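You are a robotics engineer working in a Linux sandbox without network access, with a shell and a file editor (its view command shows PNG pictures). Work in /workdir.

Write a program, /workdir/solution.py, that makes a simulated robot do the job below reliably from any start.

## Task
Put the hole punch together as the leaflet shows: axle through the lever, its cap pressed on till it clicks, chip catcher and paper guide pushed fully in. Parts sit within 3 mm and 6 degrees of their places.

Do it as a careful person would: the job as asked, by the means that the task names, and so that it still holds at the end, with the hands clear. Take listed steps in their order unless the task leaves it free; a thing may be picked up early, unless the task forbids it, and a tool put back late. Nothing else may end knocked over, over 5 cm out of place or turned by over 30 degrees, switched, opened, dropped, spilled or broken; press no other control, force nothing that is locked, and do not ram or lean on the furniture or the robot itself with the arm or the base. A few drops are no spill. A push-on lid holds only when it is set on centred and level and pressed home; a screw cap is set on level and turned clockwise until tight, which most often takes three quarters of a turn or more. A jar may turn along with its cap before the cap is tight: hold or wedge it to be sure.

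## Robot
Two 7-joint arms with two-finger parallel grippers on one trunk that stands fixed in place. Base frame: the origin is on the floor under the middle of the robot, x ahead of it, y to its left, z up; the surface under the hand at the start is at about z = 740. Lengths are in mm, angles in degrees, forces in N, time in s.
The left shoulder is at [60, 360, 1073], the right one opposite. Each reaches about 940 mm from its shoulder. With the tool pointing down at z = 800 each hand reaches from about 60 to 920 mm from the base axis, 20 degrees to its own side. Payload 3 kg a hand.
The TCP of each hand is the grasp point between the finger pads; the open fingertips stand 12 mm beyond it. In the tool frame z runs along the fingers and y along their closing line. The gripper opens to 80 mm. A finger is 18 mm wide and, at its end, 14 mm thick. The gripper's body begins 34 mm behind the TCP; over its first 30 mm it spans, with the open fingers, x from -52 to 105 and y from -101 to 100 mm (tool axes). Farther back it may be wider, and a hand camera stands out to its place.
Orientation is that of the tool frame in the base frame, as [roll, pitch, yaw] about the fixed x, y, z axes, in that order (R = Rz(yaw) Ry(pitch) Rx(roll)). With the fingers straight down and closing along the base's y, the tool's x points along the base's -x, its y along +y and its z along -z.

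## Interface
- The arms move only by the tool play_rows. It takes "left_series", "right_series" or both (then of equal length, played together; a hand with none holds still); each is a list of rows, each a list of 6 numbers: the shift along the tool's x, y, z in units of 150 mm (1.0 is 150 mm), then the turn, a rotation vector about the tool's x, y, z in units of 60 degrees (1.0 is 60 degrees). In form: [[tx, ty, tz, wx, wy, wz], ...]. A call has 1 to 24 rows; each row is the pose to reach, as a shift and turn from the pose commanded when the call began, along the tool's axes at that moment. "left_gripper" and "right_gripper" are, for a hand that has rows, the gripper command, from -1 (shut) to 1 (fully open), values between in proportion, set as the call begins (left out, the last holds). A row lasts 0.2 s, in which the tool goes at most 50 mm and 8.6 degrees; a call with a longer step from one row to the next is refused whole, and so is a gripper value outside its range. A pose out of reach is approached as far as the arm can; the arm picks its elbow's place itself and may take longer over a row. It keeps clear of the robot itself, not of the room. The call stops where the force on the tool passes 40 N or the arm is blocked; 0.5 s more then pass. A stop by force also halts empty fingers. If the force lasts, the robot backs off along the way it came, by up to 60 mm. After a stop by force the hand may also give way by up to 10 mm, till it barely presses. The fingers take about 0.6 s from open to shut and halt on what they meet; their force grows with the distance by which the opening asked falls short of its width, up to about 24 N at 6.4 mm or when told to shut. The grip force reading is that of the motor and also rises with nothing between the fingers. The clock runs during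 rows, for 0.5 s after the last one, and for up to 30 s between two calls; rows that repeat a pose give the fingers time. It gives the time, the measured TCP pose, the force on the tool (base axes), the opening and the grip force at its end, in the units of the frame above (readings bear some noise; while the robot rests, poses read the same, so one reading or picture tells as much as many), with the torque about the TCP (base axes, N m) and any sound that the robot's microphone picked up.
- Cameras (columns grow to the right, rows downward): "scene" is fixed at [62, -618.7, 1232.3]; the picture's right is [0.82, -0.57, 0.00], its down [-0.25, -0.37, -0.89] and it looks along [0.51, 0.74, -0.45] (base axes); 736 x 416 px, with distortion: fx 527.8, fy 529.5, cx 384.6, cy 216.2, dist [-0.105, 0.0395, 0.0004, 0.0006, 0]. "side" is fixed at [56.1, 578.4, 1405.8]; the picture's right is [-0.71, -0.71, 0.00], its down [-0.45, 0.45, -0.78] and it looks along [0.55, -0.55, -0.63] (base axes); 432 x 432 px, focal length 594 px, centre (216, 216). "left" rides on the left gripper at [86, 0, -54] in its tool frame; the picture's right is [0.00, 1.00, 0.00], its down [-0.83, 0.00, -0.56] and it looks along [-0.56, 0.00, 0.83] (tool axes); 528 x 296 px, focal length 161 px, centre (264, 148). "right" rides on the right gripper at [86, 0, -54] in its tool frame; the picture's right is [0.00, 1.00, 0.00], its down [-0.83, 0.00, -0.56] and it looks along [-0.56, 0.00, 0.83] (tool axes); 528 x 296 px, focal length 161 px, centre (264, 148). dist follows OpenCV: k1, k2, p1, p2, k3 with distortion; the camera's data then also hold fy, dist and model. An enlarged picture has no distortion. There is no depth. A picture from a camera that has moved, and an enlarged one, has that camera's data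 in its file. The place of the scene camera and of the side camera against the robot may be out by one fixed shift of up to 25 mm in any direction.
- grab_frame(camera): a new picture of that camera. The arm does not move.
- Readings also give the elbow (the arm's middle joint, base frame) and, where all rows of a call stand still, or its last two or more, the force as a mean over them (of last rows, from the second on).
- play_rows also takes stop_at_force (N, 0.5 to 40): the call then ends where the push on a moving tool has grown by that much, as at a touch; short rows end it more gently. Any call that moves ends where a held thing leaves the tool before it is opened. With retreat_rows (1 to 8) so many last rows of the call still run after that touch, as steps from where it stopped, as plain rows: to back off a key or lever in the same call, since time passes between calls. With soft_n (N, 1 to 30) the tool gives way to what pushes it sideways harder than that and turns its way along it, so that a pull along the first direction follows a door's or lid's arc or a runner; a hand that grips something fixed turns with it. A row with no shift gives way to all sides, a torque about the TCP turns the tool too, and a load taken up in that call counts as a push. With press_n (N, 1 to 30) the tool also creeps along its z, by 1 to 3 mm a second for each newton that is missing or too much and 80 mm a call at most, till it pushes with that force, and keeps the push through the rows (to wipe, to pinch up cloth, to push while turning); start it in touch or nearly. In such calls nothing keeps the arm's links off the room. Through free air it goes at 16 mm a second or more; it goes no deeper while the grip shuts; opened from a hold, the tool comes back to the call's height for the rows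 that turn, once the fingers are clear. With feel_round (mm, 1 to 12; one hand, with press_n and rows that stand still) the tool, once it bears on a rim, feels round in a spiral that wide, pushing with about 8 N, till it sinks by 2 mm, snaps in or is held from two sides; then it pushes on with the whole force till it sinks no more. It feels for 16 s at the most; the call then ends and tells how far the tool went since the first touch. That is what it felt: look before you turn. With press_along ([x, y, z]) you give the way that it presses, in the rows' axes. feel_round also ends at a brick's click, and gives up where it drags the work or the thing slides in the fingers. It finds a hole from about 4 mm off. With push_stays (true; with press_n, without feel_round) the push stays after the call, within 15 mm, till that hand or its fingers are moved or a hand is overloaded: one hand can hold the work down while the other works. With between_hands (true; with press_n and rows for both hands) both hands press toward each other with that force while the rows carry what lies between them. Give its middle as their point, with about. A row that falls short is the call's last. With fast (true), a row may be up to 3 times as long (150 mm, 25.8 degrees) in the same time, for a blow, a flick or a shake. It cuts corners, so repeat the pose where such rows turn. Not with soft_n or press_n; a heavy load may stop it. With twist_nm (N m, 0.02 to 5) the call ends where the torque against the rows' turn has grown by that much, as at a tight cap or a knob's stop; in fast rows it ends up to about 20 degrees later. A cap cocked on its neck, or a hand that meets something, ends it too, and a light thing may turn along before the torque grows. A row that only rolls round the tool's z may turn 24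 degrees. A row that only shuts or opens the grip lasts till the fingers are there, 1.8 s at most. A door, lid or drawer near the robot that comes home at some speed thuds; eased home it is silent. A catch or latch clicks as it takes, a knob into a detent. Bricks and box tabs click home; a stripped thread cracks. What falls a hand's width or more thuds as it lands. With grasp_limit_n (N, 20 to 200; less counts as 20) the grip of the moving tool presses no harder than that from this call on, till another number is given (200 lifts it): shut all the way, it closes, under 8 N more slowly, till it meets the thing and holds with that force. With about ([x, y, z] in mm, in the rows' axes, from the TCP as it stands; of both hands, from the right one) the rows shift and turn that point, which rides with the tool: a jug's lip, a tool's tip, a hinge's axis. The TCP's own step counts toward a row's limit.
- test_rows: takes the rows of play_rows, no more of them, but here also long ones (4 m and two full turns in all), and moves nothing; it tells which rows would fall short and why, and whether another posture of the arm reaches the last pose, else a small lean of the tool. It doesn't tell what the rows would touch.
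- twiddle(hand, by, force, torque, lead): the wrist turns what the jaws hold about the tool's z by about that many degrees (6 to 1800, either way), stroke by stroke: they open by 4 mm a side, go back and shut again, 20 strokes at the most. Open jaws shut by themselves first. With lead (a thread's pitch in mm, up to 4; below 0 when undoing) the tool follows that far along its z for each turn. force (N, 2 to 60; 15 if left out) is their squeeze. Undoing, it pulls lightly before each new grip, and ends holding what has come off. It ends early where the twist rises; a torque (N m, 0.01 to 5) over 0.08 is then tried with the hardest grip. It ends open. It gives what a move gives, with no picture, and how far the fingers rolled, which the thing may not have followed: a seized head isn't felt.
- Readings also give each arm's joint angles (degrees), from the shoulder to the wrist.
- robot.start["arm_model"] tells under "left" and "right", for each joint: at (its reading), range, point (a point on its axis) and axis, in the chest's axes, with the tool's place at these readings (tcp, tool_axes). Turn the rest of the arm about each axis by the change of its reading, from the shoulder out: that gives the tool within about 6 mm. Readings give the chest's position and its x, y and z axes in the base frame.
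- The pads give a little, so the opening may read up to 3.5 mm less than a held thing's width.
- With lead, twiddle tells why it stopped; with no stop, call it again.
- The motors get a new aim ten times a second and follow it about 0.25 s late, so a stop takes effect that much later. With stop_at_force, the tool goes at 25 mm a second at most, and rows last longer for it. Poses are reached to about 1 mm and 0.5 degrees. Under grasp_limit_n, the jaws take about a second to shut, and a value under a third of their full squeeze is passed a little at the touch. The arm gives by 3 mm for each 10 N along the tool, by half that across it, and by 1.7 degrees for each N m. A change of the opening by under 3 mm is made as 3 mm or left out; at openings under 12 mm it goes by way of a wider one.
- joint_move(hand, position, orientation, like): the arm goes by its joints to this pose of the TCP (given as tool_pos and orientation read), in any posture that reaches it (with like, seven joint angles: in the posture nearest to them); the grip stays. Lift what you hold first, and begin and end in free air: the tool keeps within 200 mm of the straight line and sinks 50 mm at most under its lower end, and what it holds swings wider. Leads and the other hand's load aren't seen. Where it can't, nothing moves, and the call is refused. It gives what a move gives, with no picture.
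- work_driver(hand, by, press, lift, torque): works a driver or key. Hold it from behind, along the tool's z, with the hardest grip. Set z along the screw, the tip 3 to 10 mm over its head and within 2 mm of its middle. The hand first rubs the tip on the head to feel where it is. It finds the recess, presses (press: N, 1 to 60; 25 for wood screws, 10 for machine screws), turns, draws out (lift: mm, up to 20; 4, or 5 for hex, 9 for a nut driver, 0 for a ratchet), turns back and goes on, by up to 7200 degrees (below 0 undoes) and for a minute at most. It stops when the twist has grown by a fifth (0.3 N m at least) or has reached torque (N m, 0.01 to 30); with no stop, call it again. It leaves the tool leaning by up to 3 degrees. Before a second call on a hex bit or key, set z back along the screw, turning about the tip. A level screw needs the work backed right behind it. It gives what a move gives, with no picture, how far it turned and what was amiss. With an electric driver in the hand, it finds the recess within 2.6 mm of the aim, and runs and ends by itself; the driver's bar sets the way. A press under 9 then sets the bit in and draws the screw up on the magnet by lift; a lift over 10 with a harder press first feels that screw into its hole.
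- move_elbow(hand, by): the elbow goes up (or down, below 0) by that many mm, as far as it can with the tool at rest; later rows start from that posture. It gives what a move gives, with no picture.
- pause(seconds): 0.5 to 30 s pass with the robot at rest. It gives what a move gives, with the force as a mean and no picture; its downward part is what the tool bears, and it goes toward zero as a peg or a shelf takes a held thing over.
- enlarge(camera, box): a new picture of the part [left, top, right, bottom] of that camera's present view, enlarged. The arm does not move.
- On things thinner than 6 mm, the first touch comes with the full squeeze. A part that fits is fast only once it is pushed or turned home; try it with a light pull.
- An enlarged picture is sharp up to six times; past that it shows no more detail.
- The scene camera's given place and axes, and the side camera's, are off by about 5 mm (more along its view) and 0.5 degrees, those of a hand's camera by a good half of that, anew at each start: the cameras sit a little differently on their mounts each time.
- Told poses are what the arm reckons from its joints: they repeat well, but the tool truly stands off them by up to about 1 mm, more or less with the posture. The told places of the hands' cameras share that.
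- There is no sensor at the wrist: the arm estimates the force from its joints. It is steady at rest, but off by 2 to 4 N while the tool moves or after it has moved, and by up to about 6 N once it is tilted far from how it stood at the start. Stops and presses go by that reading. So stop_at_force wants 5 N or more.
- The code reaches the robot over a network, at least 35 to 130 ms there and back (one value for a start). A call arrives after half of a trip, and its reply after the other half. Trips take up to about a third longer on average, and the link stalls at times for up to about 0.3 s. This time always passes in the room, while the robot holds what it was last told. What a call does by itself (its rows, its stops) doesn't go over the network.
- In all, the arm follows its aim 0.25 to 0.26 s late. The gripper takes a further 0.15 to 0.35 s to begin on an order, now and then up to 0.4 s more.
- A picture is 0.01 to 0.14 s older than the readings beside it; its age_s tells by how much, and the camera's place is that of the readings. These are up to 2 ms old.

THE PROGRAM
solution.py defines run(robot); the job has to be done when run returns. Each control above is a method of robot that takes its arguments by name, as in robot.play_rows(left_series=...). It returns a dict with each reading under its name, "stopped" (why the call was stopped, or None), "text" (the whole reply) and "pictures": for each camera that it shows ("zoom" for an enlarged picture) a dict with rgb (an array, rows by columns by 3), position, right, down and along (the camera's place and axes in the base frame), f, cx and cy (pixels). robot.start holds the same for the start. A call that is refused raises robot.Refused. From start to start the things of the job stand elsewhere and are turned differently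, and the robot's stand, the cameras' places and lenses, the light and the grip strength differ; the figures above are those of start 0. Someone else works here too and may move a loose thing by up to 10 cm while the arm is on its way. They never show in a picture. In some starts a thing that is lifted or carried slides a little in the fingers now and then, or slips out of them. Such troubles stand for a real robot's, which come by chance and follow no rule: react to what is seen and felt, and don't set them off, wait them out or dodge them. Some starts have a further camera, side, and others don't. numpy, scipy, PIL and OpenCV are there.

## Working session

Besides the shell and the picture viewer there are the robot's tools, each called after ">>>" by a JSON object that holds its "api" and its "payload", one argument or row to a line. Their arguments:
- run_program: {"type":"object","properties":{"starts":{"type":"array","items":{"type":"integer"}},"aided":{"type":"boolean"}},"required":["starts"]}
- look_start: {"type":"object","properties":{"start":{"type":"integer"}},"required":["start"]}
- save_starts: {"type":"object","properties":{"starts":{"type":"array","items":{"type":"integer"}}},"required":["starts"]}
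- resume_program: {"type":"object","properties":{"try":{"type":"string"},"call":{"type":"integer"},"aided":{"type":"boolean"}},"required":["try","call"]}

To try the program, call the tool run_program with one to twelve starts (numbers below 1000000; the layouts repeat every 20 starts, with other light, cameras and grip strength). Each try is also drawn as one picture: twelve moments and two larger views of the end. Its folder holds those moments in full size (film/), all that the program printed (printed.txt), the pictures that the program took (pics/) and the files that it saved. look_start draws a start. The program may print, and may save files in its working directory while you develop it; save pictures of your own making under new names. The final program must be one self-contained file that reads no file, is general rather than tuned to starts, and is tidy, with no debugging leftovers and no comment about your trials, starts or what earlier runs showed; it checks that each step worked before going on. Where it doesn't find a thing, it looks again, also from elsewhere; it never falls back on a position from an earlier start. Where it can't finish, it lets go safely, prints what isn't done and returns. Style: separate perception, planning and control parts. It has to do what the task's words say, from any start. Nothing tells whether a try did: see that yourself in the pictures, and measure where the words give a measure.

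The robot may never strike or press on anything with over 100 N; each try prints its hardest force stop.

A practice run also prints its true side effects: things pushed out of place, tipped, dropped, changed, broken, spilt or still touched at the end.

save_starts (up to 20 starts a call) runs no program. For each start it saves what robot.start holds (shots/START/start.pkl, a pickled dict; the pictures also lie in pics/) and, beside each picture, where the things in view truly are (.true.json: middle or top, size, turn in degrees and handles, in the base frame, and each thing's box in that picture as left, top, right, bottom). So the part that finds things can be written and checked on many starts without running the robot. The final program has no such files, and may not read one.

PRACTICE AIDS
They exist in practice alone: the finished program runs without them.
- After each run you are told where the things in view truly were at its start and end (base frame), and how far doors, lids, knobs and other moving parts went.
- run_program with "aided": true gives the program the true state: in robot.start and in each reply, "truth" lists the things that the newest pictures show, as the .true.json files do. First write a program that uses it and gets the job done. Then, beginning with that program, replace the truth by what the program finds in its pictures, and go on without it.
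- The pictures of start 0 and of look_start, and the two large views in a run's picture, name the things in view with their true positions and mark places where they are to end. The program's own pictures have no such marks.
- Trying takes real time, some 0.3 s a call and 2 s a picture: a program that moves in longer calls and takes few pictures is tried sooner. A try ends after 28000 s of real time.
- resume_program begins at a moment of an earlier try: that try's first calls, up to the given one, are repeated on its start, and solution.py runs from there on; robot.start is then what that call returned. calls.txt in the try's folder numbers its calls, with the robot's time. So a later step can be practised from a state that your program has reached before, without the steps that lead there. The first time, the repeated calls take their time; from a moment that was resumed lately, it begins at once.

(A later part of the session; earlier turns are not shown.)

```bash
cd /workdir/dev; cat src/50_cell.py src/36_routes.py src/32_clearance.py
```

```text
# ======================================================================================================================
# Control: both arms at the table
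# ======================================================================================================================

def cube(centres, half):
    """The corners of a box round each of the points."""
    return (np.reshape(centres, (-1, 1, 3)) + half * np.array(list(itertools.product((-1, 1), repeat=3)))).reshape(-1, 3)


class Cell:
    """The two arms and what is known of the table; moves among the things and looks at them."""

    def __init__(self, robot):
        self.arms = left, right = Arm(robot, "left"), Arm(robot, "right")
        left.other, right.other = right, left
        self.scene = Scene()

    def travel(self, arm, target, terrain=None, tolerance=6):
        """Takes a hand to a pose, over whatever is in the way; failing that, from a fresh start at its home."""
        terrain = terrain or Terrain(self.scene)
        arm.withdraw()
        for attempt in range(2):
            if attempt:
                self.park(arm, terrain)
            poses = plan_route(arm, terrain, target)
            if poses:
                self.follow(arm, poses)
                if max(gap(arm.tool, target)) < tolerance:
                    return
        arm.shunned.append(target)
        raise Setback("the arm does not get there")

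    @staticmethod
    def follow(arm, poses, **options):
        arm.station = object()
        stopped = arm.play(poses + poses[-1:] * 2, **options)
        if stopped:
            raise Setback(f"a move was stopped: {stopped}")
        arm.raise_elbow()

    def park(self, arm, terrain=None, yielding=False):
        """Takes a hand home; the other one makes way first if it must and is free to."""
        arm.withdraw()
        for attempt in range(4):
            if gap(arm.tool, arm.home)[0] < 10:
                break
            terrain, other = terrain or Terrain(self.scene), arm.other
            poses = plan_route(arm, terrain, arm.home)
            if poses is None and not (yielding or other.load or other.way_out is not None):
                self.park(other, terrain, True)
                poses = plan_route(arm, terrain, arm.home)
            if poses and attempt < 2:
                self.follow(arm, poses)
            else:
                poses = attempt < 2 and plan_route(arm, terrain, arm.home, 5)
                if not poses:
                    arm.shift(max(950 - arm.tool[2, 3], 0) * Z, stop_at_force=12)
                self.follow(arm, poses or joint_route(arm, arm.parked, arm.home), stop_at_force=12)
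        if gap(arm.tool, arm.home)[0] > 100:
            raise Setback("the arm does not get home")
        if np.abs(arm.angles - arm.parked).max() > 40:
            arm.straighten()

    def nearer_arm(self, point):
        """The arm on the point's side, with the other one out of its way."""
        arm = self.arms[0 if point[1] > 0.6 * self.scene.board[1, 3] else 1]
        self.park(arm.other)
        return arm

    def picture(self, arm, points):
        return arm.view(arm.enlargement(*arm.framing(points)), self.scene.solids())

    def viewpoints(self, arm, terrain, focus, subjects, distance, eyes=(), way=np.zeros(3)):
        """Tool poses from which a camera sees the subjects well, at the distance or farther off; the best first."""
        other = arm.other
        _, joints, _ = other.kinematics.forward(other.angles[None])
        forearm = Shape()
        forearm.round(joints[0, 3], joints[0, 4], 65, edges=False)
        blockers = self.scene.solids() + other.solids() + [(SHAPES["camera"], other.tool), (forearm.finish(), np.eye(4))]
        tools = plan_views(arm, terrain, focus, subjects, blockers, eyes, way, distance + np.array([0, 55, 120]))
        if not len(tools):
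            raise Setback("there is no place to look from")
        return tools

    def face(self, arm, terrain, tools):
        """Takes a hand near enough to the first of the viewpoints that it can get to."""
        arm.withdraw()
        for tool in tools[:6]:
            poses = plan_route(arm, terrain, tool)
            if poses:
                self.follow(arm, poses)
                distance, angle = gap(arm.tool, tool)
                if distance < 40 and angle < 20:
                    return
                self.park(arm, terrain)
        self.travel(arm, tools[0], terrain, 40)

    def tour(self, arm, focus, subjects, distance, eyes=(), way=np.zeros(3)):
        """Stops at two viewpoints on different sides of the subjects, the better one last."""
        terrain = Terrain(self.scene)
        best = self.viewpoints(arm, terrain, focus, subjects, distance, eyes, way)
        second = self.viewpoints(arm, terrain, focus, subjects, distance, [*eyes, apply(best[0], MOUNT[:3, 3])], way)
        for tools in (second, best):
            self.face(arm, terrain, tools)
            yield

    def two_views(self, arm, focus, subjects, zone, distance, eyes=()):
        return [self.picture(arm, zone) for _ in self.tour(arm, focus, subjects, distance, eyes)][::-1]

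    def get_bearings(self):
        """Calibrates the cameras and finds the frame roughly."""
        for arm in self.arms:
            arm.shift(max(1100 - arm.tool[2, 3], 0) * Z)
            self.follow(arm, between(arm.tool, hand_pose((560, arm.side * 260, 1130), 0, -21)))
            arm.calibrate()
        for x in (560, 400, 700):
            for arm in self.arms:
                self.follow(arm, between(arm.tool, hand_pose((x, arm.side * 260, 1130), 0, -21)))
            spot = blue_spot([arm.wide_view() for arm in self.arms], TABLE_HEIGHT + BOARD_THICKNESS)
            if spot is not None:
                return spot
        raise Setback("the frame is not to be seen")

    def survey(self):
        """Finds the frame and all loose parts from above, and the first time also what stands about them."""
        scene, first = self.scene, self.scene.board is None
        centre = self.get_bearings() - 50 * X if first else scene.board[:3, 3] - 20 * X
        for arm in sorted(self.arms, key=lambda arm: arm.side * (arm.tool[1, 3] - centre[1])):
            target = hand_pose(centre + (0, arm.side * 170, 380), 0, -21)
            if first:
                self.follow(arm, between(arm.tool, target))
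            else:
                self.travel(arm, target, tolerance=20)
            arm.jaws(80)
        wides = [arm.wide_view() for arm in self.arms]
        views = [arm.view(arm.mosaic((37, 100, 163))) for arm in self.arms]
        frame = find_frame(scene, views, blue_spot(wides, centre[2]))
        if frame is None:
            raise Setback("the frame is not to be seen")
        if first:
            scene.board, scene.first_frame = find_board(views, frame), frame
            scene.leaflet, scene.clutter = find_leaflet(scene, wides), find_clutter(scene, wides)
        scene.move_frame(frame)
        find_parts(scene, views)

    def search_at(self, spot, kind):
        """Looks for a kind of part round a spot, from close by."""
        arm, terrain = self.nearer_arm(spot), Terrain(self.scene)
        try:
            self.face(arm, terrain, self.viewpoints(arm, terrain, spot, [(SHAPES["patch"], pose(spot), np.inf)], 250))
        except Setback:
            return
        view = arm.view(arm.mosaic((94, 157)), self.scene.solids())
        add_parts(self.scene, kind, [top_view(self.scene, view, spot - 150, spot + 150, spot[2] + 6)], 0.25)

    def inspect(self, thing):
        """Looks at a loose part from two sides; tells whether it is there, and corrects its pose."""
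        zone = cube(apply(thing.pose, thing.shape.corners), 10)
        subjects = [(thing.shape, thing.pose, np.inf)]
        views = self.two_views(self.nearer_arm(thing.middle), thing.middle, subjects, zone, 155 + thing.shape.extent)
        found = recognise(self.scene, thing, views)
        thing.pose, thing.share = self.scene.snap(thing.kind, found.pose), found.share
        return found.share > (0.16 if thing.kind == "cap" else 0.25) and self.scene.has_room_for(thing)

    def confirm(self, kind):
        """A loose part of this kind that a close look bears out, if there is one."""
        for thing in self.scene.loose(kind):
            if self.inspect(thing):
                return thing
            self.scene.dismiss(thing)
        return None


# ======================================================================================================================
# Planning: viewpoints, pushes and routes
# ======================================================================================================================

WRIST = np.array([0, 0, -215, 1.0])
WALL_OPENING = 50


def plan_views(arm, terrain, focus, subjects, blockers, taken, way, distances):
    """The tool poses from which the arm's camera sees the subjects from a new direction, the best first.

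    A subject is a shape, its pose, and how far beyond its edge nearest to the focus the others count. `taken` are
    earlier camera places; a direction counts little as new where it differs along the way only.
    """
    tools = []
    for yaw, elevation, distance in itertools.product(range(0, 360, 20), (20, 35, 50, 65, 82), distances):
        tool = hand_pose((0, 0, 0), yaw, 48 - elevation)
        tools.append(shifted(tool, focus - apply(tool @ MOUNT, distance * unit((0, -0.14, 1)))))
    tools = np.array(tools)
    wrists, other_wrist = tools[:, :3] @ WRIST, arm.other.tool[:3] @ WRIST
    crossing = np.maximum(1 - arm.side * (wrists[:, 1] - other_wrist[1]) / 200, 0)
    for least_gap in (55, 35, 15):
        costs = 0.6 * reach_costs(arm, tools, terrain, arm.other.balls(), least_gap) + crossing ** 2
        if np.isfinite(costs).sum() >= 8:
            break
    for i in np.flatnonzero(np.isfinite(costs)):
        eye = apply(tools[i], MOUNT[:3, 3])
        costs[i] += terrain.hand_costs(shifted(tools[i], -15 * Z), arm.opening)[0]
        costs[i] += 0.6 * np.log(np.linalg.norm(eye - focus))
        for old in taken:
            sights = (np.array([eye, old]) - focus) @ (np.eye(3) - 0.8 * np.outer(way, way))
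            costs[i] -= 0.8 * np.log(0.06 + np.sin(np.radians(angle_between(*sights))) ** 2)
        for subject in subjects if np.isfinite(costs[i]) else ():
            costs[i] -= np.log(0.01 + visibility(eye, focus, terrain, blockers, *subject))
    return tools[costs.argsort()[:np.isfinite(costs).sum()]]


def visibility(eye, focus, terrain, blockers, shape, place, radius):
    """The share of a shape's edges near the focus that is seen from the eye."""
    apart = np.linalg.norm(apply(place, shape.points) - focus, axis=1)
    near = np.flatnonzero(apart < apart.min() + radius)
    near, local = near[::len(near) // 90 + 1], apply(inverse(place), eye)
    points = shape.edge_points(local, near)
    placed = apply(place, points)
    seen = ~(shape.hides(points, local) | hidden(placed, eye, blockers, shape) | terrain.heap_hides(placed, eye))
    return np.mean(seen * np.linalg.norm(np.cross(shape.tangents[near], unit(points - local)), axis=1))


def plan_touch(arm, terrain, point, direction, opening, other_balls):
    """The tool pose whose fingertips bear on a point of an upright face, pushing along a level direction."""
    heading = np.degrees(np.arctan2(direction[1], direction[0]))
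    tools = []
    for tilt, side, rise in itertools.product((20, 30, 40, 50, 60), (1, -1), (0, 3)):
        tool = hand_pose((0, 0, 0), heading + 90 - 90 * side, side * tilt)
        tools.append(shifted(tool, point + rise * Z - apply(tool, (-9 * side, 0, 12))))
    costs = reach_costs(arm, np.array(tools), terrain, other_balls) + np.tile([0, 0.3], len(tools) // 2)
    costs += [terrain.hand_costs(shifted(tool, -4 * direction), opening)[0] for tool in tools]
    return tools[costs.argmin()] if np.isfinite(costs.min()) else None


def plan_drag(scene, arms, thing):
    """The arm, the tool pose on the frame's back wall and the shift that take the frame away from a part beside it."""
    offset = apply(inverse(scene.frame), thing.middle)
    shift = -28 * unit(scene.frame[:3, :2] @ (offset[:2] - np.clip(offset[:2], (-75, -61), (75, 61))))
    astray = np.linalg.norm(scene.frame[:3, 3] + shift - scene.first_frame[:3, 3])
    if astray > 45 or not shift.any() or SHAPES["frame"].distance(offset[None])[0] > 50:
        return None
    terrain = Terrain(scene)
    tools = np.array([scene.frame @ hand_pose((57.5, 0, 68), yaw, tilt) for yaw in (-90, 90) for tilt in (-15, 0, 15)])
    costs = np.array([reach_costs(arm, tools, terrain) for arm in arms])
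    costs += [terrain.hand_costs(tool, WALL_OPENING)[0] for tool in tools]
    arm, tool = np.unravel_index(costs.argmin(), costs.shape)
    return (arms[arm], tools[tool], shift) if np.isfinite(costs.min()) else None


def joint_route(arm, angles, target):
    """Poses that lead to the target by way of an even turn of all joints to these angles."""
    stops = [arm.tool, *arm.kinematics.forward(np.linspace(arm.angles, angles, 9)[1:-1])[0], target]
    return [step for start, end in zip(stops, stops[1:]) for step in between(start, end)]


def plan_route(arm, terrain, target, margin=25):
    """Poses that lead to the target: up, across at the least height that is clear, and down; None if there are none.

    The way keeps the margin from the other arm, or as much as its ends do, if need be by a bend to the arm's side.
    """
    goal = arm.kinematics.postures(target[None])[0][0]
    margin = min(margin, arm_gaps(arm, np.array([arm.angles, goal]), arm.other.balls(), terrain).min() - 3)
    (lean, yaw), (last_lean, last_yaw) = lean_and_yaw(arm.tool), lean_and_yaw(target)
    swung = [lean_and_yaw(tool)[1] for tool in arm.kinematics.forward(np.linspace(arm.angles, goal, 12))[0]]
    last_yaw += 360 * round((np.unwrap([yaw] + swung, period=360)[-1] - last_yaw) / 360)
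    start, end = arm.tool[:3, 3], target[:3, 3]
    outline = [terrain.PALM, fingers_shape(round(arm.opening)).skin(5.0)]
    outline = np.vstack(outline + ([apply(arm.load.pose, arm.load.shape.skin(7.0))] if arm.load else []))
    heights = np.arange(min(start[2], end[2]), 1250, 20)
    for bend, height in sorted(itertools.product((0, 70, 160), heights), key=sum):
        first, last = (np.r_[point[:2], max(point[2], height)] for point in (start, end))
        steps = max((np.linalg.norm(end - start) + np.pi * bend) / (34 if arm.load else 45),
                    (abs(last_yaw - yaw) + np.linalg.norm(last_lean - lean)) / 7)
        way = [pose(first + t * (last - first) + np.sin(np.pi * t) * bend * arm.side * Y)
               @ nudge(np.r_[0, 0, 0, lean + t * (last_lean - lean)]) @ hand_pose((0, 0, 0), yaw + t * (last_yaw - yaw))
               for t in np.linspace(0, 1, int(steps) + 2)]
        if any(terrain.room(apply(tool, outline) - 10 * Z)[0] < len(terrain.MARGINS) for tool in way):
            continue
        poses = between(arm.tool, way[0], 30) + way[1:] + between(way[-1], target, 30)
        angles, reached = arm.kinematics.solve(np.array(poses), np.linspace(arm.angles, goal, len(poses)), 25)
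        stretched = angles[:, 3].min() < min(arm.angles[3], goal[3], 38) - 3
        if reached.mean() > 0.85 and not stretched and arm_gaps(arm, angles, arm.other.balls(), terrain).min() > margin:
            return poses
    return None


# ======================================================================================================================
# Planning: clearance
# ======================================================================================================================

STILL = np.zeros((1, 3))


class Terrain:
    """The heights of everything on the table, also widened by several margins."""

    MARGINS = (1, 3, 7, 18)
    SIZE = np.array([1000, 1400])
    FINGER_COSTS = np.array([np.inf, 0.8, 0.25, 0, 0])
    PALM_COSTS = np.array([np.inf, np.inf, 0.8, 0.25, 0])
    PALM = np.vstack([SHAPES["palm"].skin(9.0), SHAPES["camera"].skin(7.0)])

    def __init__(self, scene, without=()):
        self.origin = np.round(scene.board[:2, 3] - self.SIZE / 2)
        self.heights = np.full(self.SIZE, scene.table, np.float32)
        np.maximum.at(self.heights, self.cells(scene.clutter), scene.clutter[:, 2])
        self.heights = cv2.dilate(self.heights, np.ones((15, 15)))
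        self.heap = self.heights.copy()
        np.maximum.at(self.heights, self.cells(scene.bumps), scene.bumps[:, 2])
        for shape, place in scene.surroundings() + scene.solids(without):
            self.add(shape, place @ pose(-6 * X) if shape is SHAPES["leaflet"] else place)
        discs = [cv2.getStructuringElement(cv2.MORPH_ELLIPSE, (2 * margin + 1,) * 2) for margin in self.MARGINS]
        self.widened = np.dstack([cv2.dilate(self.heights, disc) for disc in discs])

    def cells(self, points):
        return tuple(np.moveaxis(np.clip(points[..., :2] - self.origin + 0.5, 0, self.SIZE - 1).astype(int), -1, 0))

    def add(self, shape, place):
        for planes, rings in zip(shape.planes @ inverse(place), shape.rings):
            rows, columns = (slice(c.min(), c.max() + 1) for c in self.cells(apply(place, np.vstack(rings))))
            x, y = np.ogrid[rows, columns]
            a, b, c, d = np.unique(planes, axis=0).T[..., None, None]
            c = np.where(np.abs(c) < 1e-4, 1e-4, c)
            levels = -(a * (x + self.origin[0]) + b * (y + self.origin[1]) + d) / c
            top, bottom = np.where(c > 0, levels, np.inf).min(axis=0), np.where(c < 0, levels, -np.inf).max(axis=0)
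            self.heights[rows, columns] = np.maximum(self.heights[rows, columns], np.where(top > bottom, top, 0))

    def room(self, points, shifts=STILL):
        """For each shift of the points, how many of the margins they keep from everything."""
        near = points[points[:, 2] + shifts[:, 2].min() < self.widened[self.cells(points)][:, -1]]
        moved = near + shifts[:, None]
        return (moved[..., 2:] > self.widened[self.cells(moved)]).all(axis=1).sum(axis=1)

    def heap_hides(self, points, eye):
        sights = np.linspace(points, eye, 10)[2:]
        return (sights[..., 2] < self.heap[self.cells(sights)]).any(axis=0)

    def hand_costs(self, tool, opening, shifts=STILL):
        """How tight it is for the hand at each shift of a pose; infinite where it would touch."""
        fingers = apply(tool, fingers_shape(round(opening)).skin(5.0))
        return (self.FINGER_COSTS[self.room(fingers - 1.2 * Z, shifts)]
                + self.PALM_COSTS[self.room(apply(tool, self.PALM) - 4 * Z, shifts)])

    def flat_spots(self, radius, near, count):
        """Places with nothing round them within the radius, the nearest to a point first."""
        steps = cv2.morphologyEx(self.heights, cv2.MORPH_GRADIENT, np.ones((3, 3))) > 0.3
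        free = cv2.distanceTransform((~steps).astype(np.uint8), cv2.DIST_L2, 5)[::10, ::10]
        spots = np.argwhere(free > radius) * 10 + self.origin
        for _ in range(count):
            spot = spots[np.linalg.norm(spots - near, axis=1).argmin()]
            yield np.r_[spot, self.heights[self.cells(spot)]]
            spots = spots[np.linalg.norm(spots - spot, axis=1) > 80]


def arm_gaps(arm, angles, other_balls, terrain):
    """For each posture, how far the arm keeps from the other arm's balls and its forearm from the things."""
    (balls, radii), (others, other_radii) = arm.kinematics.balls(angles, arm.load), other_balls
    apart = np.linalg.norm(balls[:, :, None] - others.reshape(-1, 3), axis=3)
    apart -= radii[:, None] + np.tile(other_radii, len(others))
    links = len(Kinematics.ARM_BALLS)
    rims = balls[:, :links, None] + radii[:links, None, None] * np.array([-Z, X - 0.5 * Z, Y - 0.5 * Z, -Y - 0.5 * Z])
    above = rims[..., 2] - terrain.widened[terrain.cells(rims)][..., -1]
    return np.minimum(apart.min(axis=(1, 2)), above.min(axis=(1, 2)))


def reach_costs(arm, tools, terrain, other_balls=None, least_gap=12):
    """How awkward each tool pose is for the arm; the other arm is parked unless its balls are given."""
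    angles, strain = arm.kinematics.postures(tools)
    gaps = arm_gaps(arm, angles, other_balls or arm.other.kinematics.balls(arm.other.parked), terrain)
    leans = np.degrees(np.arccos(np.clip(-tools[:, 2, 2], -1, 1)))
    crowding = np.where(gaps < least_gap, np.inf, 3 * np.maximum(1 - gaps / (least_gap + 70), 0) ** 2)
    for old in arm.shunned:
        strain = strain + 5 * np.exp(-np.sum(((tools - old)[:, :3] / (0.5, 0.5, 0.5, 80)) ** 2, axis=(1, 2)))
    return strain + crowding + 0.5 * (leans / 60) ** 2
```

```bash
cd /workdir/dev; cat t45.py tr.py t44.py; cat tf; cat mk.py; cat dbg.py | head -150; ls ../runs | tail -8
```

```text
from tr import *
sc,arms=true_scene(18);sc.first_frame=sc.frame
th=max(sc.loose('spring'),key=lambda t:t.middle[0]);a,T,s=plan_drag(sc,arms,th);print(a.hand,desc(T),T[:3,3],s)
sc.move_frame(shifted(sc.frame,s))
legs(sc,arms,th)
for kind in 'spring pin pin lever axle cap catcher guide'.split(): legs(sc,arms,sc.loose(kind)[0])
# scenes from the saved truth
from t11 import *
import json
NAMES={'return spring':'spring','punch pin':'pin','punch lever':'lever','lever axle':'axle','chip catcher':'catcher','paper guide':'guide','axle cap':'cap'}
OFF={'spring':90,'pin':270,'lever':270,'axle':90,'catcher':0,'guide':180,'cap':214}
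def truth(s):
    T={}
    for f in glob.glob(f'/workdir/shots/{s%20}/pics/*.true.json'):
        for t in json.load(open(f))['things']:
            if 'centre' in t: T[t['name'],tuple(t['centre'])]=t
    return list(T.values())
def true_scene(s):
    T=truth(s);g=lambda n:next((t for t in T if t['name']==n),None)
    sc=Scene();f=g('punch frame')['centre'];sc.frame=pose((f[0],f[1],748));sc.board=pose((f[0]-30,f[1],748))
    l=g('hole punch leaflet');sc.leaflet=pose((l['centre'][0]-96,l['centre'][1],740))@turn(Z,l['yaw']+90) if l else pose((f[0]+140,f[1],740))
    ref,_=load(22);sc.clutter=ref.clutter+np.r_[(sc.frame-ref.frame)[:2,3],0]
    for t in T:
        k=NAMES.get(t['name'])
        if not k: continue
        R=turn(Z,t['yaw']+OFF[k]);m=SHAPES[k].middle
        if k=='pin': R=R@turn(Y,t['tilt']-90)
        if k=='spring' and t['tilt']<20: R=UPRIGHT
        if k=='lever' and t['tilt']>2: R=R@turn(Y,t['tilt'])
        if k in RESTS: P=sc.board@RESTS[k]
        else:
            P=pose(t['centre'])@R@pose(-m)
            if k=='pin' and t['tilt']<20: pass
            elif k=='pin': P=sc.settle(k,P,2)
            else: P=sc.settle(k,P,0 if k=='spring' else 12)
        sc.things.append(Thing(k,P))
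    return sc,mkarms(s)
def hmap(sc):
    te=Terrain(sc);im=cv2.applyColorMap(np.clip((te.heights-735)*2.5,0,255).astype(np.uint8),cv2.COLORMAP_JET)
    for t in sc.things:
        if t.kind in('spring','pin'):
            for q in apply(t.pose,t.shape.skin(1.5)): im[te.cells(q)]=(255,255,255) if t.kind=='spring' else (0,200,255)
    return im[200:750,250:1150][::-1,::-1].copy()
if __name__=='__main__':
    ims=[]
    for s in range(20):
        sc,_=true_scene(s);im=cv2.resize(hmap(sc),(468,286),interpolation=cv2.INTER_AREA);cv2.putText(im,'%d n%d'%(s,len(sc.things)),(4,20),0,.7,(255,255,255),2);ims.append(im)
    sheet(ims,4)
from tr import *
d=rl('024_start134','p603');sc=mkscene(d[0]);arms=mkarms(14);legs(sc,arms,sc.loose('guide')[0])
for kind in('catcher','guide'):
  for roll,h,xy in ((-90,-67,(700,-310)),(90,-67,(700,-310)),(90,10,(600,-160)),(-90,170,(560,-160)),(90,100,(600,180))):
    d=rl('024_start123','v513');sc=mkscene(d['scene']);arms=mkarms(3);sc.things=[t for t in sc.things if t.seat]
    th=Thing(kind,sc.settle(kind,pose((*xy,800))@turn(Z,h)@turn(X,roll)@pose(-SHAPES[kind].middle)));sc.things.append(th);print(kind,roll,h,xy,th.middle,flush=True)
    legs(sc,arms,th)
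#!/bin/bash
# tf RUN [from] [to] : filtered trace
grep -v "face\|slid\|]   share \|reach left\|'by': 300\|   angles\|  elbow\|mount" /workdir/runs/$1*/trace.txt | awk -F'[[|]' -v a=${2:-0} -v b=${3:-99999} '$2+0>=a && $2+0<=b || $2==""' | sed 's/  */ /g; s/\[ /[/g; s/ \]/]/g' | cut -c1-${W:-190}
# python3 mk.py 'START:code' ...  -> builds the debug solution with per-start setup code
import sys,pickle,build
L=['def _setup(robot):','    global STEPS, SETBACKS','    p = np.array(robot.start["left_tool_pos"])']
for a in sys.argv[1:]:
    s,code=a.split(':',1)
    p=pickle.load(open(f'../shots/{s}/start.pkl','rb'))['left_tool_pos']
    L.append(f'    if np.abs(p - {list(p)}).max() < 1.5: {code}')
open('/tmp/setup.py','w').write('\n'.join(L)+'\n')
open('../solution.py','w').write(build.text(['dbg.py','/tmp/setup.py']))

# ---- development tracing
import time, pickle, traceback, os
np.set_printoptions(precision=2, suppress=True, linewidth=200)
_T0 = time.time(); _N = [0]; _LOG = []
_F = open('trace.txt', 'w')
def _say(*a): print('[%d|%.0f]' % (_N[0], time.time() - _T0), *a, flush=True, file=_F)
def _desc(T):
    l, y = lean_and_yaw(T); z = T[:3, 2]
    return '%s lean%.0f@%.0f yaw%.0f' % (np.round(T[:3, 3]).astype(int), np.linalg.norm(l), np.degrees(np.arctan2(z[1], z[0])), y)
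def _wrap(cls, name, after=None, before=None):
    f = getattr(cls, name) if cls else globals()[name]
    def g(*a, **k):
        b = before(*a, **k) if before else None
        r = f(*a, **k)
        if after: after(r, b, *a, **k)
        return r
    if cls: setattr(cls, name, g)
    else: globals()[name] = g
def _draw(views, bodies, name):
    ims = []
    for v in views:
        im = np.clip(v.rgb[:, :, ::-1] * min(2.0, 120 / v.rgb.mean()), 0, 255).astype(np.uint8).copy()
        for b in bodies:
            s = Sighting(v, b.shape, b.carrier(v) @ b.pose, 0.3)
            for p, o, w in zip(s.pixels, s.offsets, s.strengths):
                cv2.circle(im, (int(p[0] * 8), int(p[1] * 8)), 7, (0, 255, 0) if abs(o) < 1.3 and w > 0.1 else (255, 0, 255), -1, cv2.LINE_AA, 3)
        ims.append(cv2.resize(im, (528, 296))[::-1, ::-1])
    cols = min(3, len(ims)); ims += [0 * ims[0]] * (-len(ims) % cols)
    cv2.imwrite('d%03d_%s.jpg' % (_N[0], name), np.vstack([np.hstack(ims[i:i + cols]) for i in range(0, len(ims), cols)]), [1, 90])
_KIND = {id(s): k for k, s in SHAPES.items()}
def _pack(v):
    return dict(rgb=np.clip(v.rgb, 0, 255).astype(np.uint8), f=v.focal, cx=v.centre[0] + .5, cy=v.centre[1] + .5, camera=v.camera, tools=v.tools, station=id(v.station),
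                blockers=[(_KIND.get(id(s)) or 2 * np.abs(s.corners[:, 1]).min(), p) for s, p in v.blockers])
_KEEP = []
def _keep(kind, views, **k):
    _KEEP.extend(v.station for v in views)
    pickle.dump(dict(views=[_pack(v) for v in views], **k), open('v%03d_%s.pkl' % (_N[0], kind), 'wb'))
def _scene(sc): return (sc.frame, sc.board, sc.leaflet, sc.clutter, [(t.kind, t.pose, t.seat is not None) for t in sc.things])
def _gap(arm):
    a, r = arm.kinematics.balls(arm.angles); b, q = arm.other.kinematics.balls(arm.other.angles)
    return round((np.linalg.norm(a[0][:, None] - b[0], axis=2) - r[:, None] - q).min())
def _post(arm): return 'q%s d%s gap %s' % (np.round(arm.angles).astype(int), np.round(arm.angles - arm.kinematics.postures(arm.tool[None])[0][0]).astype(int)[[2, 4, 6]], _gap(arm))
def _call(r, b, arm, control, **k):
    _N[0] += 1
    snd = [l for l in arm.reply['text'].split('\n') if 'heard' in l.lower() or 'short' in l.lower() or 'reach' in l.lower()]
    r = r and r[:18]
    if r or snd or 'stop_at_force' in k and k['stop_at_force'] > 10 :
        _say('  call', arm.hand, {a: v for a, v in k.items() if 'series' not in a}, 'stopped:', r, snd, arm.tool[:3, 3], 'F', arm.force, 'Fo', arm.other.force, 'w', arm.opening)
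    odd = [l for l in arm.reply['text'].split('\n') if l and not l.startswith(('stops so far', 'left_', 'right_', 't:', 'chest', 'left joints', 'right joints')) and l not in snd]
    if odd and not r: _say('   text', str(odd)[:200])
    if any('reach' in l for l in snd): _say('   angles', arm.angles, arm.other.angles, 'gap', _gap(arm))
_wrap(Arm, 'call', _call)
def _count(*a, **k): _N[0] += 1
_wrap(Arm, 'enlargement', _count); _wrap(Arm, 'wide_view', _count)
_wrap(Arm, 'calibrate', lambda r, b, a: _say('mount', a.hand, as_six(inverse(MOUNT) @ a.mount)))
_wrap(Arm, 'reach', lambda r, b, a, t, *x, **k: max(gap(a.tool, t)) > 0.6 and _say('  reach left', as_six(inverse(t) @ a.tool), 'F', a.force))
_wrap(Arm, 'jaws', lambda r, b, a, o: o == 0 and _say('  shut', a.hand, a.opening, a.reply[a.hand + '_finger_force']))
_wrap(Cell, 'survey', lambda r, b, c: _say('survey', as_six(c.scene.frame), ' '.join('%s%s %.2f' % (t.kind, np.round(t.middle).astype(int), t.share) for t in c.scene.things if t.seat is None)))
_LAST = {}
_wrap(None, 'refine', lambda r, b, v, bodies, *a, **k: _LAST.update(views=r, bodies=bodies, raw=v))
def _inspect(r, b, c, t):
    _say('inspect', t.kind, r, t.middle, 'axis', t.pose[:3, 0], 'share %.2f' % t.share)
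    _draw(_LAST['raw'], [Body(t.shape, t.pose, None)], 'inspect_' + t.kind); _keep('inspect', _LAST['raw'], part=t.kind, before=b, after=t.pose, scene=_scene(c.scene))
_wrap(Cell, 'inspect', _inspect, lambda c, t: t.pose)
def _plan(p, b, sc, arms, t, seats):
    pickle.dump((_scene(sc), t.kind, t.pose), open('p%03d_plan.pkl' % _N[0], 'wb'))
    _say('plan', t.kind, p and '%s %.1f %s -> %s g%s %s' % (p.arm.hand, p.cost, _desc(p.origin @ p.grasp), 'PINCH w%.1f' % p.width if p.goal is None else _desc(p.goal @ p.grasp), p.grasp[:3, 3], 'short %.0f' % p.short if p.seat else 'STAGING'))
_wrap(None, 'plan_transfer', _plan)
def _share(r, b, body, views):
    k = _KIND[id(body.shape)]
    if views is not _LAST['views'] or body.hand: return
    _say('  share', k, '%.2f %.0f' % (r[0] / r[1], r[0]), as_six(body.pose) if not body.hand else 'in hand %s' % np.r_[body.pose[:3, 3], body.pose[:3, 0]])
    if k != 'frame': _draw(views, _LAST['bodies'], k + ('%d' % round(10 * body.spreads[0]) if body.hand else ''))
_wrap(Body, 'support', _share)
def _posed(c, arm, views):
    vs = c.sightings if c.sightings[0] is c.last_sight else [c.last_sight] + [copy.copy(v) for v in views[1:]]
    if vs is not c.sightings:
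        for v in vs[1:]: v.camera = c.watcher
    _draw(vs, [c.frame, arm.load], _KIND[id(arm.load.shape)])
    return '%.2f' % arm.load.share(vs)
def _premeasure(c, arm, views, again=False):
    _keep('measure', views, last=_pack(c.last_sight), frame=c.frame.pose, watcher=c.watcher, again=again, load=arm.load.pose, part=_KIND[id(arm.load.shape)], hand=arm.hand, trusted=id(arm.station), scene=_scene(c.scene))
    return c.frame.pose, arm.load.pose
_wrap(Assembly, 'measure', lambda r, b, c, arm, views, **k: _say('measure dframe', as_six(inverse(b[0]) @ c.frame.pose), 'dload', as_six(arm.load.pose @ inverse(b[1])), 'part', (inverse(c.frame.pose) @ arm.tool @ arm.load.pose)[:3, [3, 0]].T.ravel(), _posed(c, arm, views)), _premeasure)
_wrap(Cell, 'two_views', lambda r, b, c, *a: _LAST.update(two=r))
_examine0 = Assembly.examine
def _examine(c, t, *a):
    seat, sc, p = t.seat, _scene(c.scene), t.pose
    try: _examine0(c, t, *a)
    finally:
        _say('examine', t.kind, 'short %.1f share %.2f' % (t.short, t.share), as_six(inverse(c.frame.pose @ seat.pose) @ t.pose))
        _keep('examine', _LAST['two'], part=t.kind, before=p, after=t.pose, frame=c.frame.pose, scene=sc, seat=seat.pose)
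Assembly.examine = _examine
def _searched(r, b, c, spot, kind):
    _say('search_at', spot, [(t.middle, round(t.share, 2), round(t.evidence)) for t in c.scene.loose(kind)])
_wrap(Cell, 'search_at', _searched)
SETBACKS = 4
_wrap(Cell, 'face', lambda r, b, c, arm, *a, **k: _say('  face', arm.hand, _desc(arm.tool), _post(arm)))
_wrap(Assembly, 'touch', lambda r, b, c, arm, *a, **k: _say('  touch', arm.hand, _desc(arm.tool), arm.force, _post(arm)))
_wrap(Body, 'has_slid', lambda r, b, *a: _say('  slid', r))
Cell.follow = staticmethod((lambda f: lambda arm, poses, **k: (f(arm, poses, **k), max(gap(arm.tool, poses[-1])) > 2.5 and _say('  MISS', arm.hand, as_six(inverse(poses[-1]) @ arm.tool), arm.force, _post(arm)))[0])(Cell.follow))
_wrap(Assembly, 'line_up', lambda r, b, c: r or _say('  NOT IN'))
_wrap(Arm, 'raise_elbow', lambda r, b, arm: b is not arm.angles and _say('  elbow', arm.hand, b.round(), _post(arm)), lambda arm: arm.angles)
_wrap(Arm, 'straighten', None, lambda arm: _say('  straighten', arm.hand, _post(arm)))
_wrap(None, 'plan_route', lambda r, b, arm, te, t, *a: r is None and _say('  NOROUTE', arm.hand, _desc(arm.tool), '->', _desc(t), _post(arm)))
_wrap(None, 'add_parts', None, lambda sc, kind, tops, *a: (len(a) < 2 or kind == 'lever') and _keep('search' if len(a) < 2 else 'survey', [t.view for t in tops], part=kind, scene=_scene(sc), level=tops[0].level, low=tops[0].points[0, 0]))
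_wrap(Setback, '__init__', lambda r, b, e, *a: _say('SETBACK', *a))
_wrap(Assembly, 'make_room', lambda r, b, c, t: _say('make_room', as_six(c.scene.frame)))
def _checkpoint(r, b, c, t):
    pickle.dump(dict(scene=_scene(c.scene), mounts=[a.mount for a in c.arms], start=_LAST['start']), open('c%03d_%s.pkl' % (_N[0], t.kind), 'wb'))
_wrap(Assembly, 'secure', _checkpoint)
def _restore(r, b, c, robot):
    _LAST['start'] = {k: robot.start[k] for k in ('arm_model', 'chest position', 'chest axes')}
    if '_CHECK' in globals():
        sc = c.scene; sc.frame, sc.board, sc.leaflet, sc.clutter, th = _CHECK['scene']; sc.first_frame = sc.frame
        for k, p, s in th:
            x = Thing(k, p); sc.things.append(x)
            if s: x.seat = min(SEATS[k], key=lambda q: np.linalg.norm((sc.frame @ q.pose)[:3, 3] - p[:3, 3]))
        for a, m in zip(c.arms, _CHECK['mounts']): a.mount = m
        _N[0] = _CHECK['call']
        if _CHECK.get('quick'):
            w = c.work
            def work():
                c.work = w
                for _ in range(3 * len(c.missing())):
                    if c.missing(): c.fit(c.missing()[0])
                c.clear_hands()
            c.work = work
_wrap(Assembly, '__init__', _restore)
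_run = run
def run(robot):
    _say('cwd', os.getcwd(), robot.start['left_tool_pos'])
    if '_setup' in globals(): _setup(robot)
    if '_CHECK' in globals(): robot.start.update(_CHECK['start'])
    try: _run(robot)
    except Exception: _say(traceback.format_exc()[-900:])
024_start121
024_start123
024_start126
024_start134
025_start123
025_start128
025_start138
025_start154
```

```bash
cd /workdir/dev; export OMP_NUM_THREADS=1 OPENBLAS_NUM_THREADS=1; W=200 ./tf 025_start138 | tail -50; ls ../runs/025_start138 | grep pkl; cat t11.py | head -60
```

```text
[321|1009] search_at [720.22 344.73 748.01] []
[327|1019] search_at [718.96 -375.27 748.01] []
[333|1031] search_at [359.59 -14.64 748.01] []
[336|1037] straighten right q[-161 25 156 136 -17 82 -22] d[154 -9 9] gap 582
[342|1049] search_at [540.22 345.04 748.01] [(array([660.62, 498.09, 749.74]), np.float64(0.35), 3)]
[347|1065] inspect spring False [659.73 510.07 746.86] axis [0.96 0.26 -0.] share 0.05
[353|1077] search_at [538.96 -374.96 748.01] []
[359|1087] search_at [359.9 165.36 748.01] []
[365|1097] search_at [359.28 -194.64 748.01] []
[371|1109] search_at [360.22 345.36 748.01] []
[377|1122] search_at [358.96 -374.64 748.01] []
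[377|1122] SETBACK no spring is to be found
[396|1186] survey [651.83 -14.72 748.01 0. 0. -0.3] lever[686 236 759] 0.49 catcher[418 -69 753] 0.38 guide[503 271 762] 0.43 axle[755 -191 766] 0.31 pin[495 -185 746] 0.49 pin[694 75 754] 0.40 cap[62
[403|1216] examine spring short 0.0 share 0.43 [0. 0. 0. 0. 0. 0.]
[409|1232] inspect spring True [775.99 -3.17 758.01] axis [0. 0. 1.] share 0.41
[409|1293] plan spring None
[409|1293] SETBACK the spring cannot be gripped
[429|1374] survey [651.65 -14.74 748.01 0. 0. -0.34] lever[685 235 759] 0.48 catcher[417 -70 753] 0.37 guide[502 272 762] 0.41 axle[755 -191 766] 0.31 pin[495 -185 746] 0.51 pin[695 76 754] 0.40 cap[6
[435|1405] examine spring short 0.0 share 0.43 [0. 0. 0. 0. 0. 0.]
[454|1465] survey [651.96 -15.01 748.01 0. 0. -0.3] lever[685 235 759] 0.48 catcher[418 -71 753] 0.39 guide[502 270 762] 0.42 axle[755 -191 767] 0.38 pin[495 -185 746] 0.53 pin[695 76 754] 0.44 cap[62
[460|1498] SETBACK the spring is not on its seat
[460|1498] examine spring short 0.0 share 0.14 [-1. -0.03 0. 0. 0. -0.01]
[468|1515] search_at [762.31 9.41 748.01] []
[476|1531] search_at [761.85 -40.59 748.01] []
[484|1547] search_at [672.95 80.23 748.01] [(array([558.96, -68.2 , 758.01]), np.float64(0.48), 5)]
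[492|1568] inspect spring False [573.61 -68.36 755.82] axis [-0.97 0.26 -0.] share 0.05
[498|1581] search_at [627.18 -4.36 769.01] [(array([660.78, -52.93, 802.62]), np.float64(0.36), 16)]
[504|1599] inspect spring False [666.58 -52.24 799.13] axis [0. 1. -0.04] share 0.16
[509|1607] search_at [671.21 -109.76 748.01] []
[514|1614] search_at [626.99 -24.36 769.01] []
[520|1625] search_at [719.59 -15.27 748.01] []
[527|1640] search_at [719.9 164.73 748.01] []
[533|1651] search_at [719.28 -195.27 748.01] []
[538|1658] search_at [539.59 -14.96 748.01] []
[544|1668] search_at [539.9 165.04 748.01] [(array([576.85, 295.94, 746.17]), np.float64(0.33), 6)]
[549|1695] inspect spring False [564.31 299.27 746.86] axis [1. 0.01 0.] share 0.07
[555|1721] search_at [539.28 -194.96 748.01] []
[561|1728] search_at [720.22 344.73 748.01] [(array([843.14, 499.49, 750.39]), np.float64(0.3), 2)]
[567|1738] inspect spring False [848.64 499.32 750.01] axis [0. 0. 1.] share 0.01
[574|1748] search_at [718.96 -375.27 748.01] [(array([664.93, -529.54, 750.65]), np.float64(0.26), 8)]
[580|1761] inspect spring False [666.42 -530.18 750.01] axis [0. 0. 1.] share 0.11
[586|1770] search_at [359.59 -14.64 748.01] []
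[593|1780] search_at [540.22 345.04 748.01] [(array([660.16, 497.56, 749.49]), np.float64(0.27), 2)]
[598|1791] inspect spring False [661.81 508.21 746.86] axis [0.71 0.71 -0.] share 0.05
[604|1800] search_at [538.96 -374.96 748.01] []
[610|1808] search_at [359.9 165.36 748.01] []
[616|1815] search_at [359.28 -194.64 748.01] []
[622|1823] search_at [360.22 345.36 748.01] []
[628|1831] search_at [358.96 -374.64 748.01] []
[628|1831] SETBACK no spring is to be found
c087_spring.pkl
c198_spring.pkl
c403_spring.pkl
c435_spring.pkl
p045_plan.pkl
p155_plan.pkl
p172_plan.pkl
p409_plan.pkl
v038_survey.pkl
v045_inspect.pkl
v062_measure.pkl
v070_measure.pkl
v078_measure.pkl
v087_examine.pkl
v106_survey.pkl
v113_inspect.pkl
v119_examine.pkl
v126_search.pkl
v131_search.pkl
v137_inspect.pkl
v142_search.pkl
v149_search.pkl
v155_inspect.pkl
v172_inspect.pkl
v192_survey.pkl
v198_examine.pkl
v217_survey.pkl
v224_inspect.pkl
v230_examine.pkl
v238_search.pkl
v246_search.pkl
v253_search.pkl
v258_search.pkl
v264_inspect.pkl
v269_search.pkl
v274_search.pkl
v280_search.pkl
v287_search.pkl
v293_search.pkl
v298_search.pkl
v304_search.pkl
v309_inspect.pkl
v315_search.pkl
v321_search.pkl
v327_search.pkl
v333_search.pkl
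v342_search.pkl
v347_inspect.pkl
v353_search.pkl
v359_search.pkl
v365_search.pkl
v371_search.pkl
v377_search.pkl
v396_survey.pkl
v403_examine.pkl
v409_inspect.pkl
v429_survey.pkl
v435_examine.pkl
v454_survey.pkl
v460_examine.pkl
v468_search.pkl
v476_search.pkl
v484_search.pkl
v492_inspect.pkl
v498_search.pkl
v504_inspect.pkl
v509_search.pkl
v514_search.pkl
v520_search.pkl
v527_search.pkl
v533_search.pkl
v538_search.pkl
v544_search.pkl
v549_inspect.pkl
v555_search.pkl
v561_search.pkl
v567_inspect.pkl
v574_search.pkl
v580_inspect.pkl
v586_search.pkl
v593_search.pkl
v598_inspect.pkl
v604_search.pkl
v610_search.pkl
v616_search.pkl
v622_search.pkl
v628_search.pkl
from ld import *
import time,sys
class A:
    def __init__(s,st,h):
        s.hand=h;s.side=1 if h=='left' else -1;s.kinematics=Kinematics(st,h);s.load=None;s.opening=30;s.shunned=[]
        s.tool=hand_pose((430,s.side*440,1100),-s.side*25,-15);s.parked=s.angles=s.kinematics.postures(s.tool[None])[0][0]
def desc(T):
    l,y=lean_and_yaw(T);z=T[:3,2];return 'lean%2.0f@%4.0f yaw%4.0f cam%s'%(np.linalg.norm(l),np.degrees(np.arctan2(z[1],z[0])),y,'low' if T[2,0]<-.01 else 'high')
def mkarms(s):
    st=pickle.load(open(f'../shots/{s%20}/start.pkl','rb'));arms=[A(st,'left'),A(st,'right')];arms[0].other,arms[1].other=arms[1],arms[0];return arms
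def load(s):
    sc=Scene();sc.frame,sc.board,sc.leaflet,sc.clutter,th=pickle.load(open(f'scene{s}.pkl','rb'));sc.things=[Thing(*t) for t in th]
    return sc,mkarms(s)
def legs(sc,arms,th):
    kind=th.kind;seats=[q for q in SEATS[kind] if not any(q is t.seat for t in sc.fitted(kind))]
    th.pose=sc.snap(kind,th.pose)
    for leg in range(3):
        t0=time.time();p=plan_transfer(sc,arms,th,seats)
        if p is None: print(kind,'NO PLAN',th.middle-sc.frame[:3,3],th.pose[:3,0]);break
        if p.goal is None:
            print('   pinch w %.1f'%p.width,p.grasp[:3,3],p.grasp[:3,1],'roll %.0f'%np.degrees(np.arcsin((p.origin@p.grasp)[2,1])));sc.things.remove(th);p.arm.load=Body(th.shape,inverse(p.grasp),None,p.arm.hand);p.arm.opening=p.width;p.goal=plan_rest(sc,p.arm,kind)@inverse(p.grasp);p.arm.load=None;sc.things.append(th)
        print('%-7s %-5s %.1f'%(kind,p.arm.hand,p.cost),np.round(th.middle-sc.frame[:3,3]),'ax%.1f'%th.pose[2,0],'|',desc(p.origin@p.grasp),'|',desc(p.goal@p.grasp),'| g',p.grasp[:3,3],'short %d'%p.short if p.seat else 'STAGE %s'%np.round(p.goal[:3,3]),'%.0fs'%(time.time()-t0))
        th.pose=p.goal
        if p.seat: break
    th.seat=(p.seat if p and p.seat else seats[0]);sc.move_frame(sc.frame)
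if __name__=='__main__':
  for s in map(int,sys.argv[1:]):
    sc,arms=load(s);print('==',s,sc.frame[:3,3])
    for kind in 'spring spring pin pin lever axle cap catcher guide'.split():
        if sc.loose(kind): legs(sc,arms,sc.loose(kind)[0])
```

```bash
cd /workdir/dev; export OMP_NUM_THREADS=1 OPENBLAS_NUM_THREADS=1; W=220 ./tf 025_start138 0 235; grep -n "^\[4[3-6][0-9]|" ../runs/025_start138/trace.txt | cut -c1-200; ls ../runs/025_start138 | grep "^d4[3-6]"; cat show.py
```

```text
[0|0] cwd /workdir/runs/025_start138 [577.9, 196.7, 1076.8]
[38|115] survey [680.15 -15.34 748.01 0. 0. -0.13] lever[685 235 759] 0.48 catcher[419 -68 753] 0.39 guide[502 271 762] 0.45 axle[755 -191 766] 0.31 pin[495 -185 746] 0.52 pin[693 76 754] 0.38 cap[628 -269 762] 0.39 spri
[45|147] inspect spring True [601.35 114.51 758.01] axis [0. 0. 1.] share 0.42
[45|152] plan spring left 0.6 [601 115 766] lean11@144 yaw-36 -> [695 25 811] lean11@-18 yaw162 g[18. 0. 0.] short 0
[53|165] shut left 13.9 26.9
[62|195] measure dframe [-0.68 0.32 1.38 -0.03 -0.09 -0.07] dload [-1.26 -0. -1.24 0.01 -0.12 0.] part [14.41 40.11 63.99 0.01 0. 1.] 0.24
[70|206] measure dframe [-0.02 -0.1 0.02 0.01 -0.03 0.03] dload [0. 0. 0. -0. -0. -0.] part [14.86 40.61 52.56 0.01 0. 1.] 0.14
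[78|218] measure dframe [0.18 -0.09 0.23 0. -0.02 0.02] dload [0. 0. 0. -0. -0. -0.] part [14.54 39.95 44.91 -0. -0. 1.] 0.18
[87|244] examine spring short 0.0 share 0.37 [0. 0. 0. 0. 0. 0.]
[106|300] survey [680.02 -15.12 748.01 0. 0. -0.16] lever[685 235 759] 0.46 catcher[417 -70 753] 0.37 guide[502 271 762] 0.43 axle[755 -192 766] 0.34 pin[495 -185 745] 0.52 pin[695 76 754] 0.39 cap[628 -269 762] 0.40 spr
[113|332] inspect spring False [695.72 366.96 750.01] axis [0. 0. 1.] share 0.10
[119|347] SETBACK the spring is not on its seat
[119|347] examine spring short 0.0 share 0.14 [-1. 0.03 -0.03 -0. -0. -0.02]
[126|362] search_at [700.94 80. 748.01] []
[131|370] search_at [655.37 -4.69 769.01] [(array([690.18, -52.83, 802.61]), np.float64(0.36), 17)]
[137|385] inspect spring False [695.18 -52.86 799.13] axis [-0.01 1. -0.04] share 0.14
[142|392] search_at [655.23 -24.69 769.01] []
[149|404] search_at [790.47 9.4 748.01] [(array([776.14, -3.51, 758.]), np.float64(0.53), 27)]
[155|417] inspect spring True [775.58 -2.86 758.01] axis [0. 0. 1.] share 0.39
[155|452] plan spring None
[163|483] shut right 34.9 27.0
[164|489] call right {'stop_at_force': 14} stopped: None [] [709.7 -15.5 816.] F [1.2 -3.3 2.] Fo [0.4 -0.4 -0.2] w 34.9
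[165|491] make_room [651.8 -14.61 748.01 0. 0. -0.39]
[167|496] MISS right [-0.5 0.66 -2.72 0.23 0.2 -0.1] [-0.2 -1.7 -0.1] q[-3 -23 -4 136 -10 80 -29] d[-6 -2 2] gap 599
[172|507] inspect spring True [775.53 -2.81 758.01] axis [0. 0. 1.] share 0.36
[172|562] plan spring None
[172|562] SETBACK the spring cannot be gripped
[192|645] survey [651.43 -15.16 748.01 0. 0. -0.29] lever[685 234 759] 0.46 catcher[416 -71 753] 0.37 guide[502 271 762] 0.41 axle[755 -191 766] 0.33 pin[495 -185 746] 0.52 pin[695 75 754] 0.43 cap[628 -269 762] 0.39
[198|674] examine spring short 0.0 share 0.41 [0. 0. 0. 0. 0. 0.]
[217|742] survey [651.74 -15.06 748.01 0. 0. -0.29] lever[685 235 759] 0.45 catcher[419 -67 753] 0.38 guide[502 270 762] 0.43 axle[755 -191 766] 0.32 pin[495 -185 746] 0.52 pin[693 75 754] 0.39 cap[628 -269 762] 0.49 spr
[224|775] inspect spring False [695.79 367.33 750.01] axis [0. 0. 1.] share 0.10
[230|790] SETBACK the spring is not on its seat
[230|790] examine spring short 0.0 share 0.19 [-1.04 -0.02 -0.09 -0. 0.01 -0.01]
162:[431|1397]   face left [648  10 915] lean13@39 yaw40 q[ 25  32   9  98 -23  49  88] d[12 -8  5] gap 289
163:[434|1403]   face left [639   2 913] lean17@40 yaw-140 q[  6  37  34  98 -46  55 -78] d[ 34 -23  12] gap 266
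164:[435|1405]   share frame 0.38 1422 [651.82 -15.12 749.27   0.12   0.02  -0.19]
165:[435|1405]   share spring 0.43 234 [666.89  25.   793.93  -0.14 -89.96  -0.17]
166:[435|1405] examine spring short 0.0 share 0.43 [0. 0. 0. 0. 0. 0.]
167:[454|1422]   share frame 0.42 1970 [651.96 -15.01 748.09   0.01   0.07  -0.3 ]
168:[454|1428]   share frame 0.42 1969 [651.94 -15.02 748.09   0.01   0.07  -0.3 ]
169:[454|1465] survey [651.96 -15.01 748.01   0.     0.    -0.3 ] lever[685 235 759] 0.48 catcher[418 -71 753] 0.39 guide[502 270 762] 0.42 axle[ 755 -191  767] 0.38 pin[ 495 -185  746] 0.53 pin[695  
170:[456|1490]   face right [644 -47 915] lean13@-20 yaw-20 q[ 21  27  10 108 -23  39  66] d[11 -8  5] gap 329
171:[459|1496]   face right [639 -32 912] lean17@-39 yaw140 q[  5  33  32 102 -44  52 -80] d[ 32 -20  11] gap 290
172:[460|1498]   share frame 0.37 1384 [652.08 -14.58 747.79   0.1   -0.04  -0.52]
173:[460|1498]   share spring 0.14 69 [666.68 -54.82 791.34  -0.33 -90.04  -0.49]
174:[460|1498] SETBACK the spring is not on its seat
175:[460|1498] examine spring short 0.0 share 0.14 [-1.   -0.03  0.    0.    0.   -0.01]
176:[464|1510]   face left [738  19 918] lean17@-19 yaw160 q[   9   42   21   88  -26   37 -158] d[ 19 -19  11] gap 371
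177:[468|1515] search_at [762.31   9.41 748.01] []
d435_spring.jpg
d460_spring.jpg
import sys,glob,cv2,numpy as np
run=sorted(glob.glob('/workdir/runs/'+sys.argv[1]+'*'))[-1]
fs=[f for p in sys.argv[2:] for f in sorted(glob.glob(run+'/d'+p+'*.jpg'))]
tiles=[]
for f in fs:
    im=cv2.imread(f)
    for y in range(0,im.shape[0],296):
        for x in range(0,im.shape[1],528):
            t=im[y:y+296,x:x+528].copy()
            if t.mean()>2:
                cv2.putText(t,f.split('/')[-1][:-4],(3,14),0,0.5,(0,255,255),1);tiles.append(t)
cols=3 if len(tiles)>4 else 2
tiles+=[0*tiles[0]]*(-len(tiles)%cols)
cv2.imwrite('/tmp/m.png',np.vstack([np.hstack(tiles[i:i+cols]) for i in range(0,len(tiles),cols)]));print(len(tiles))
```

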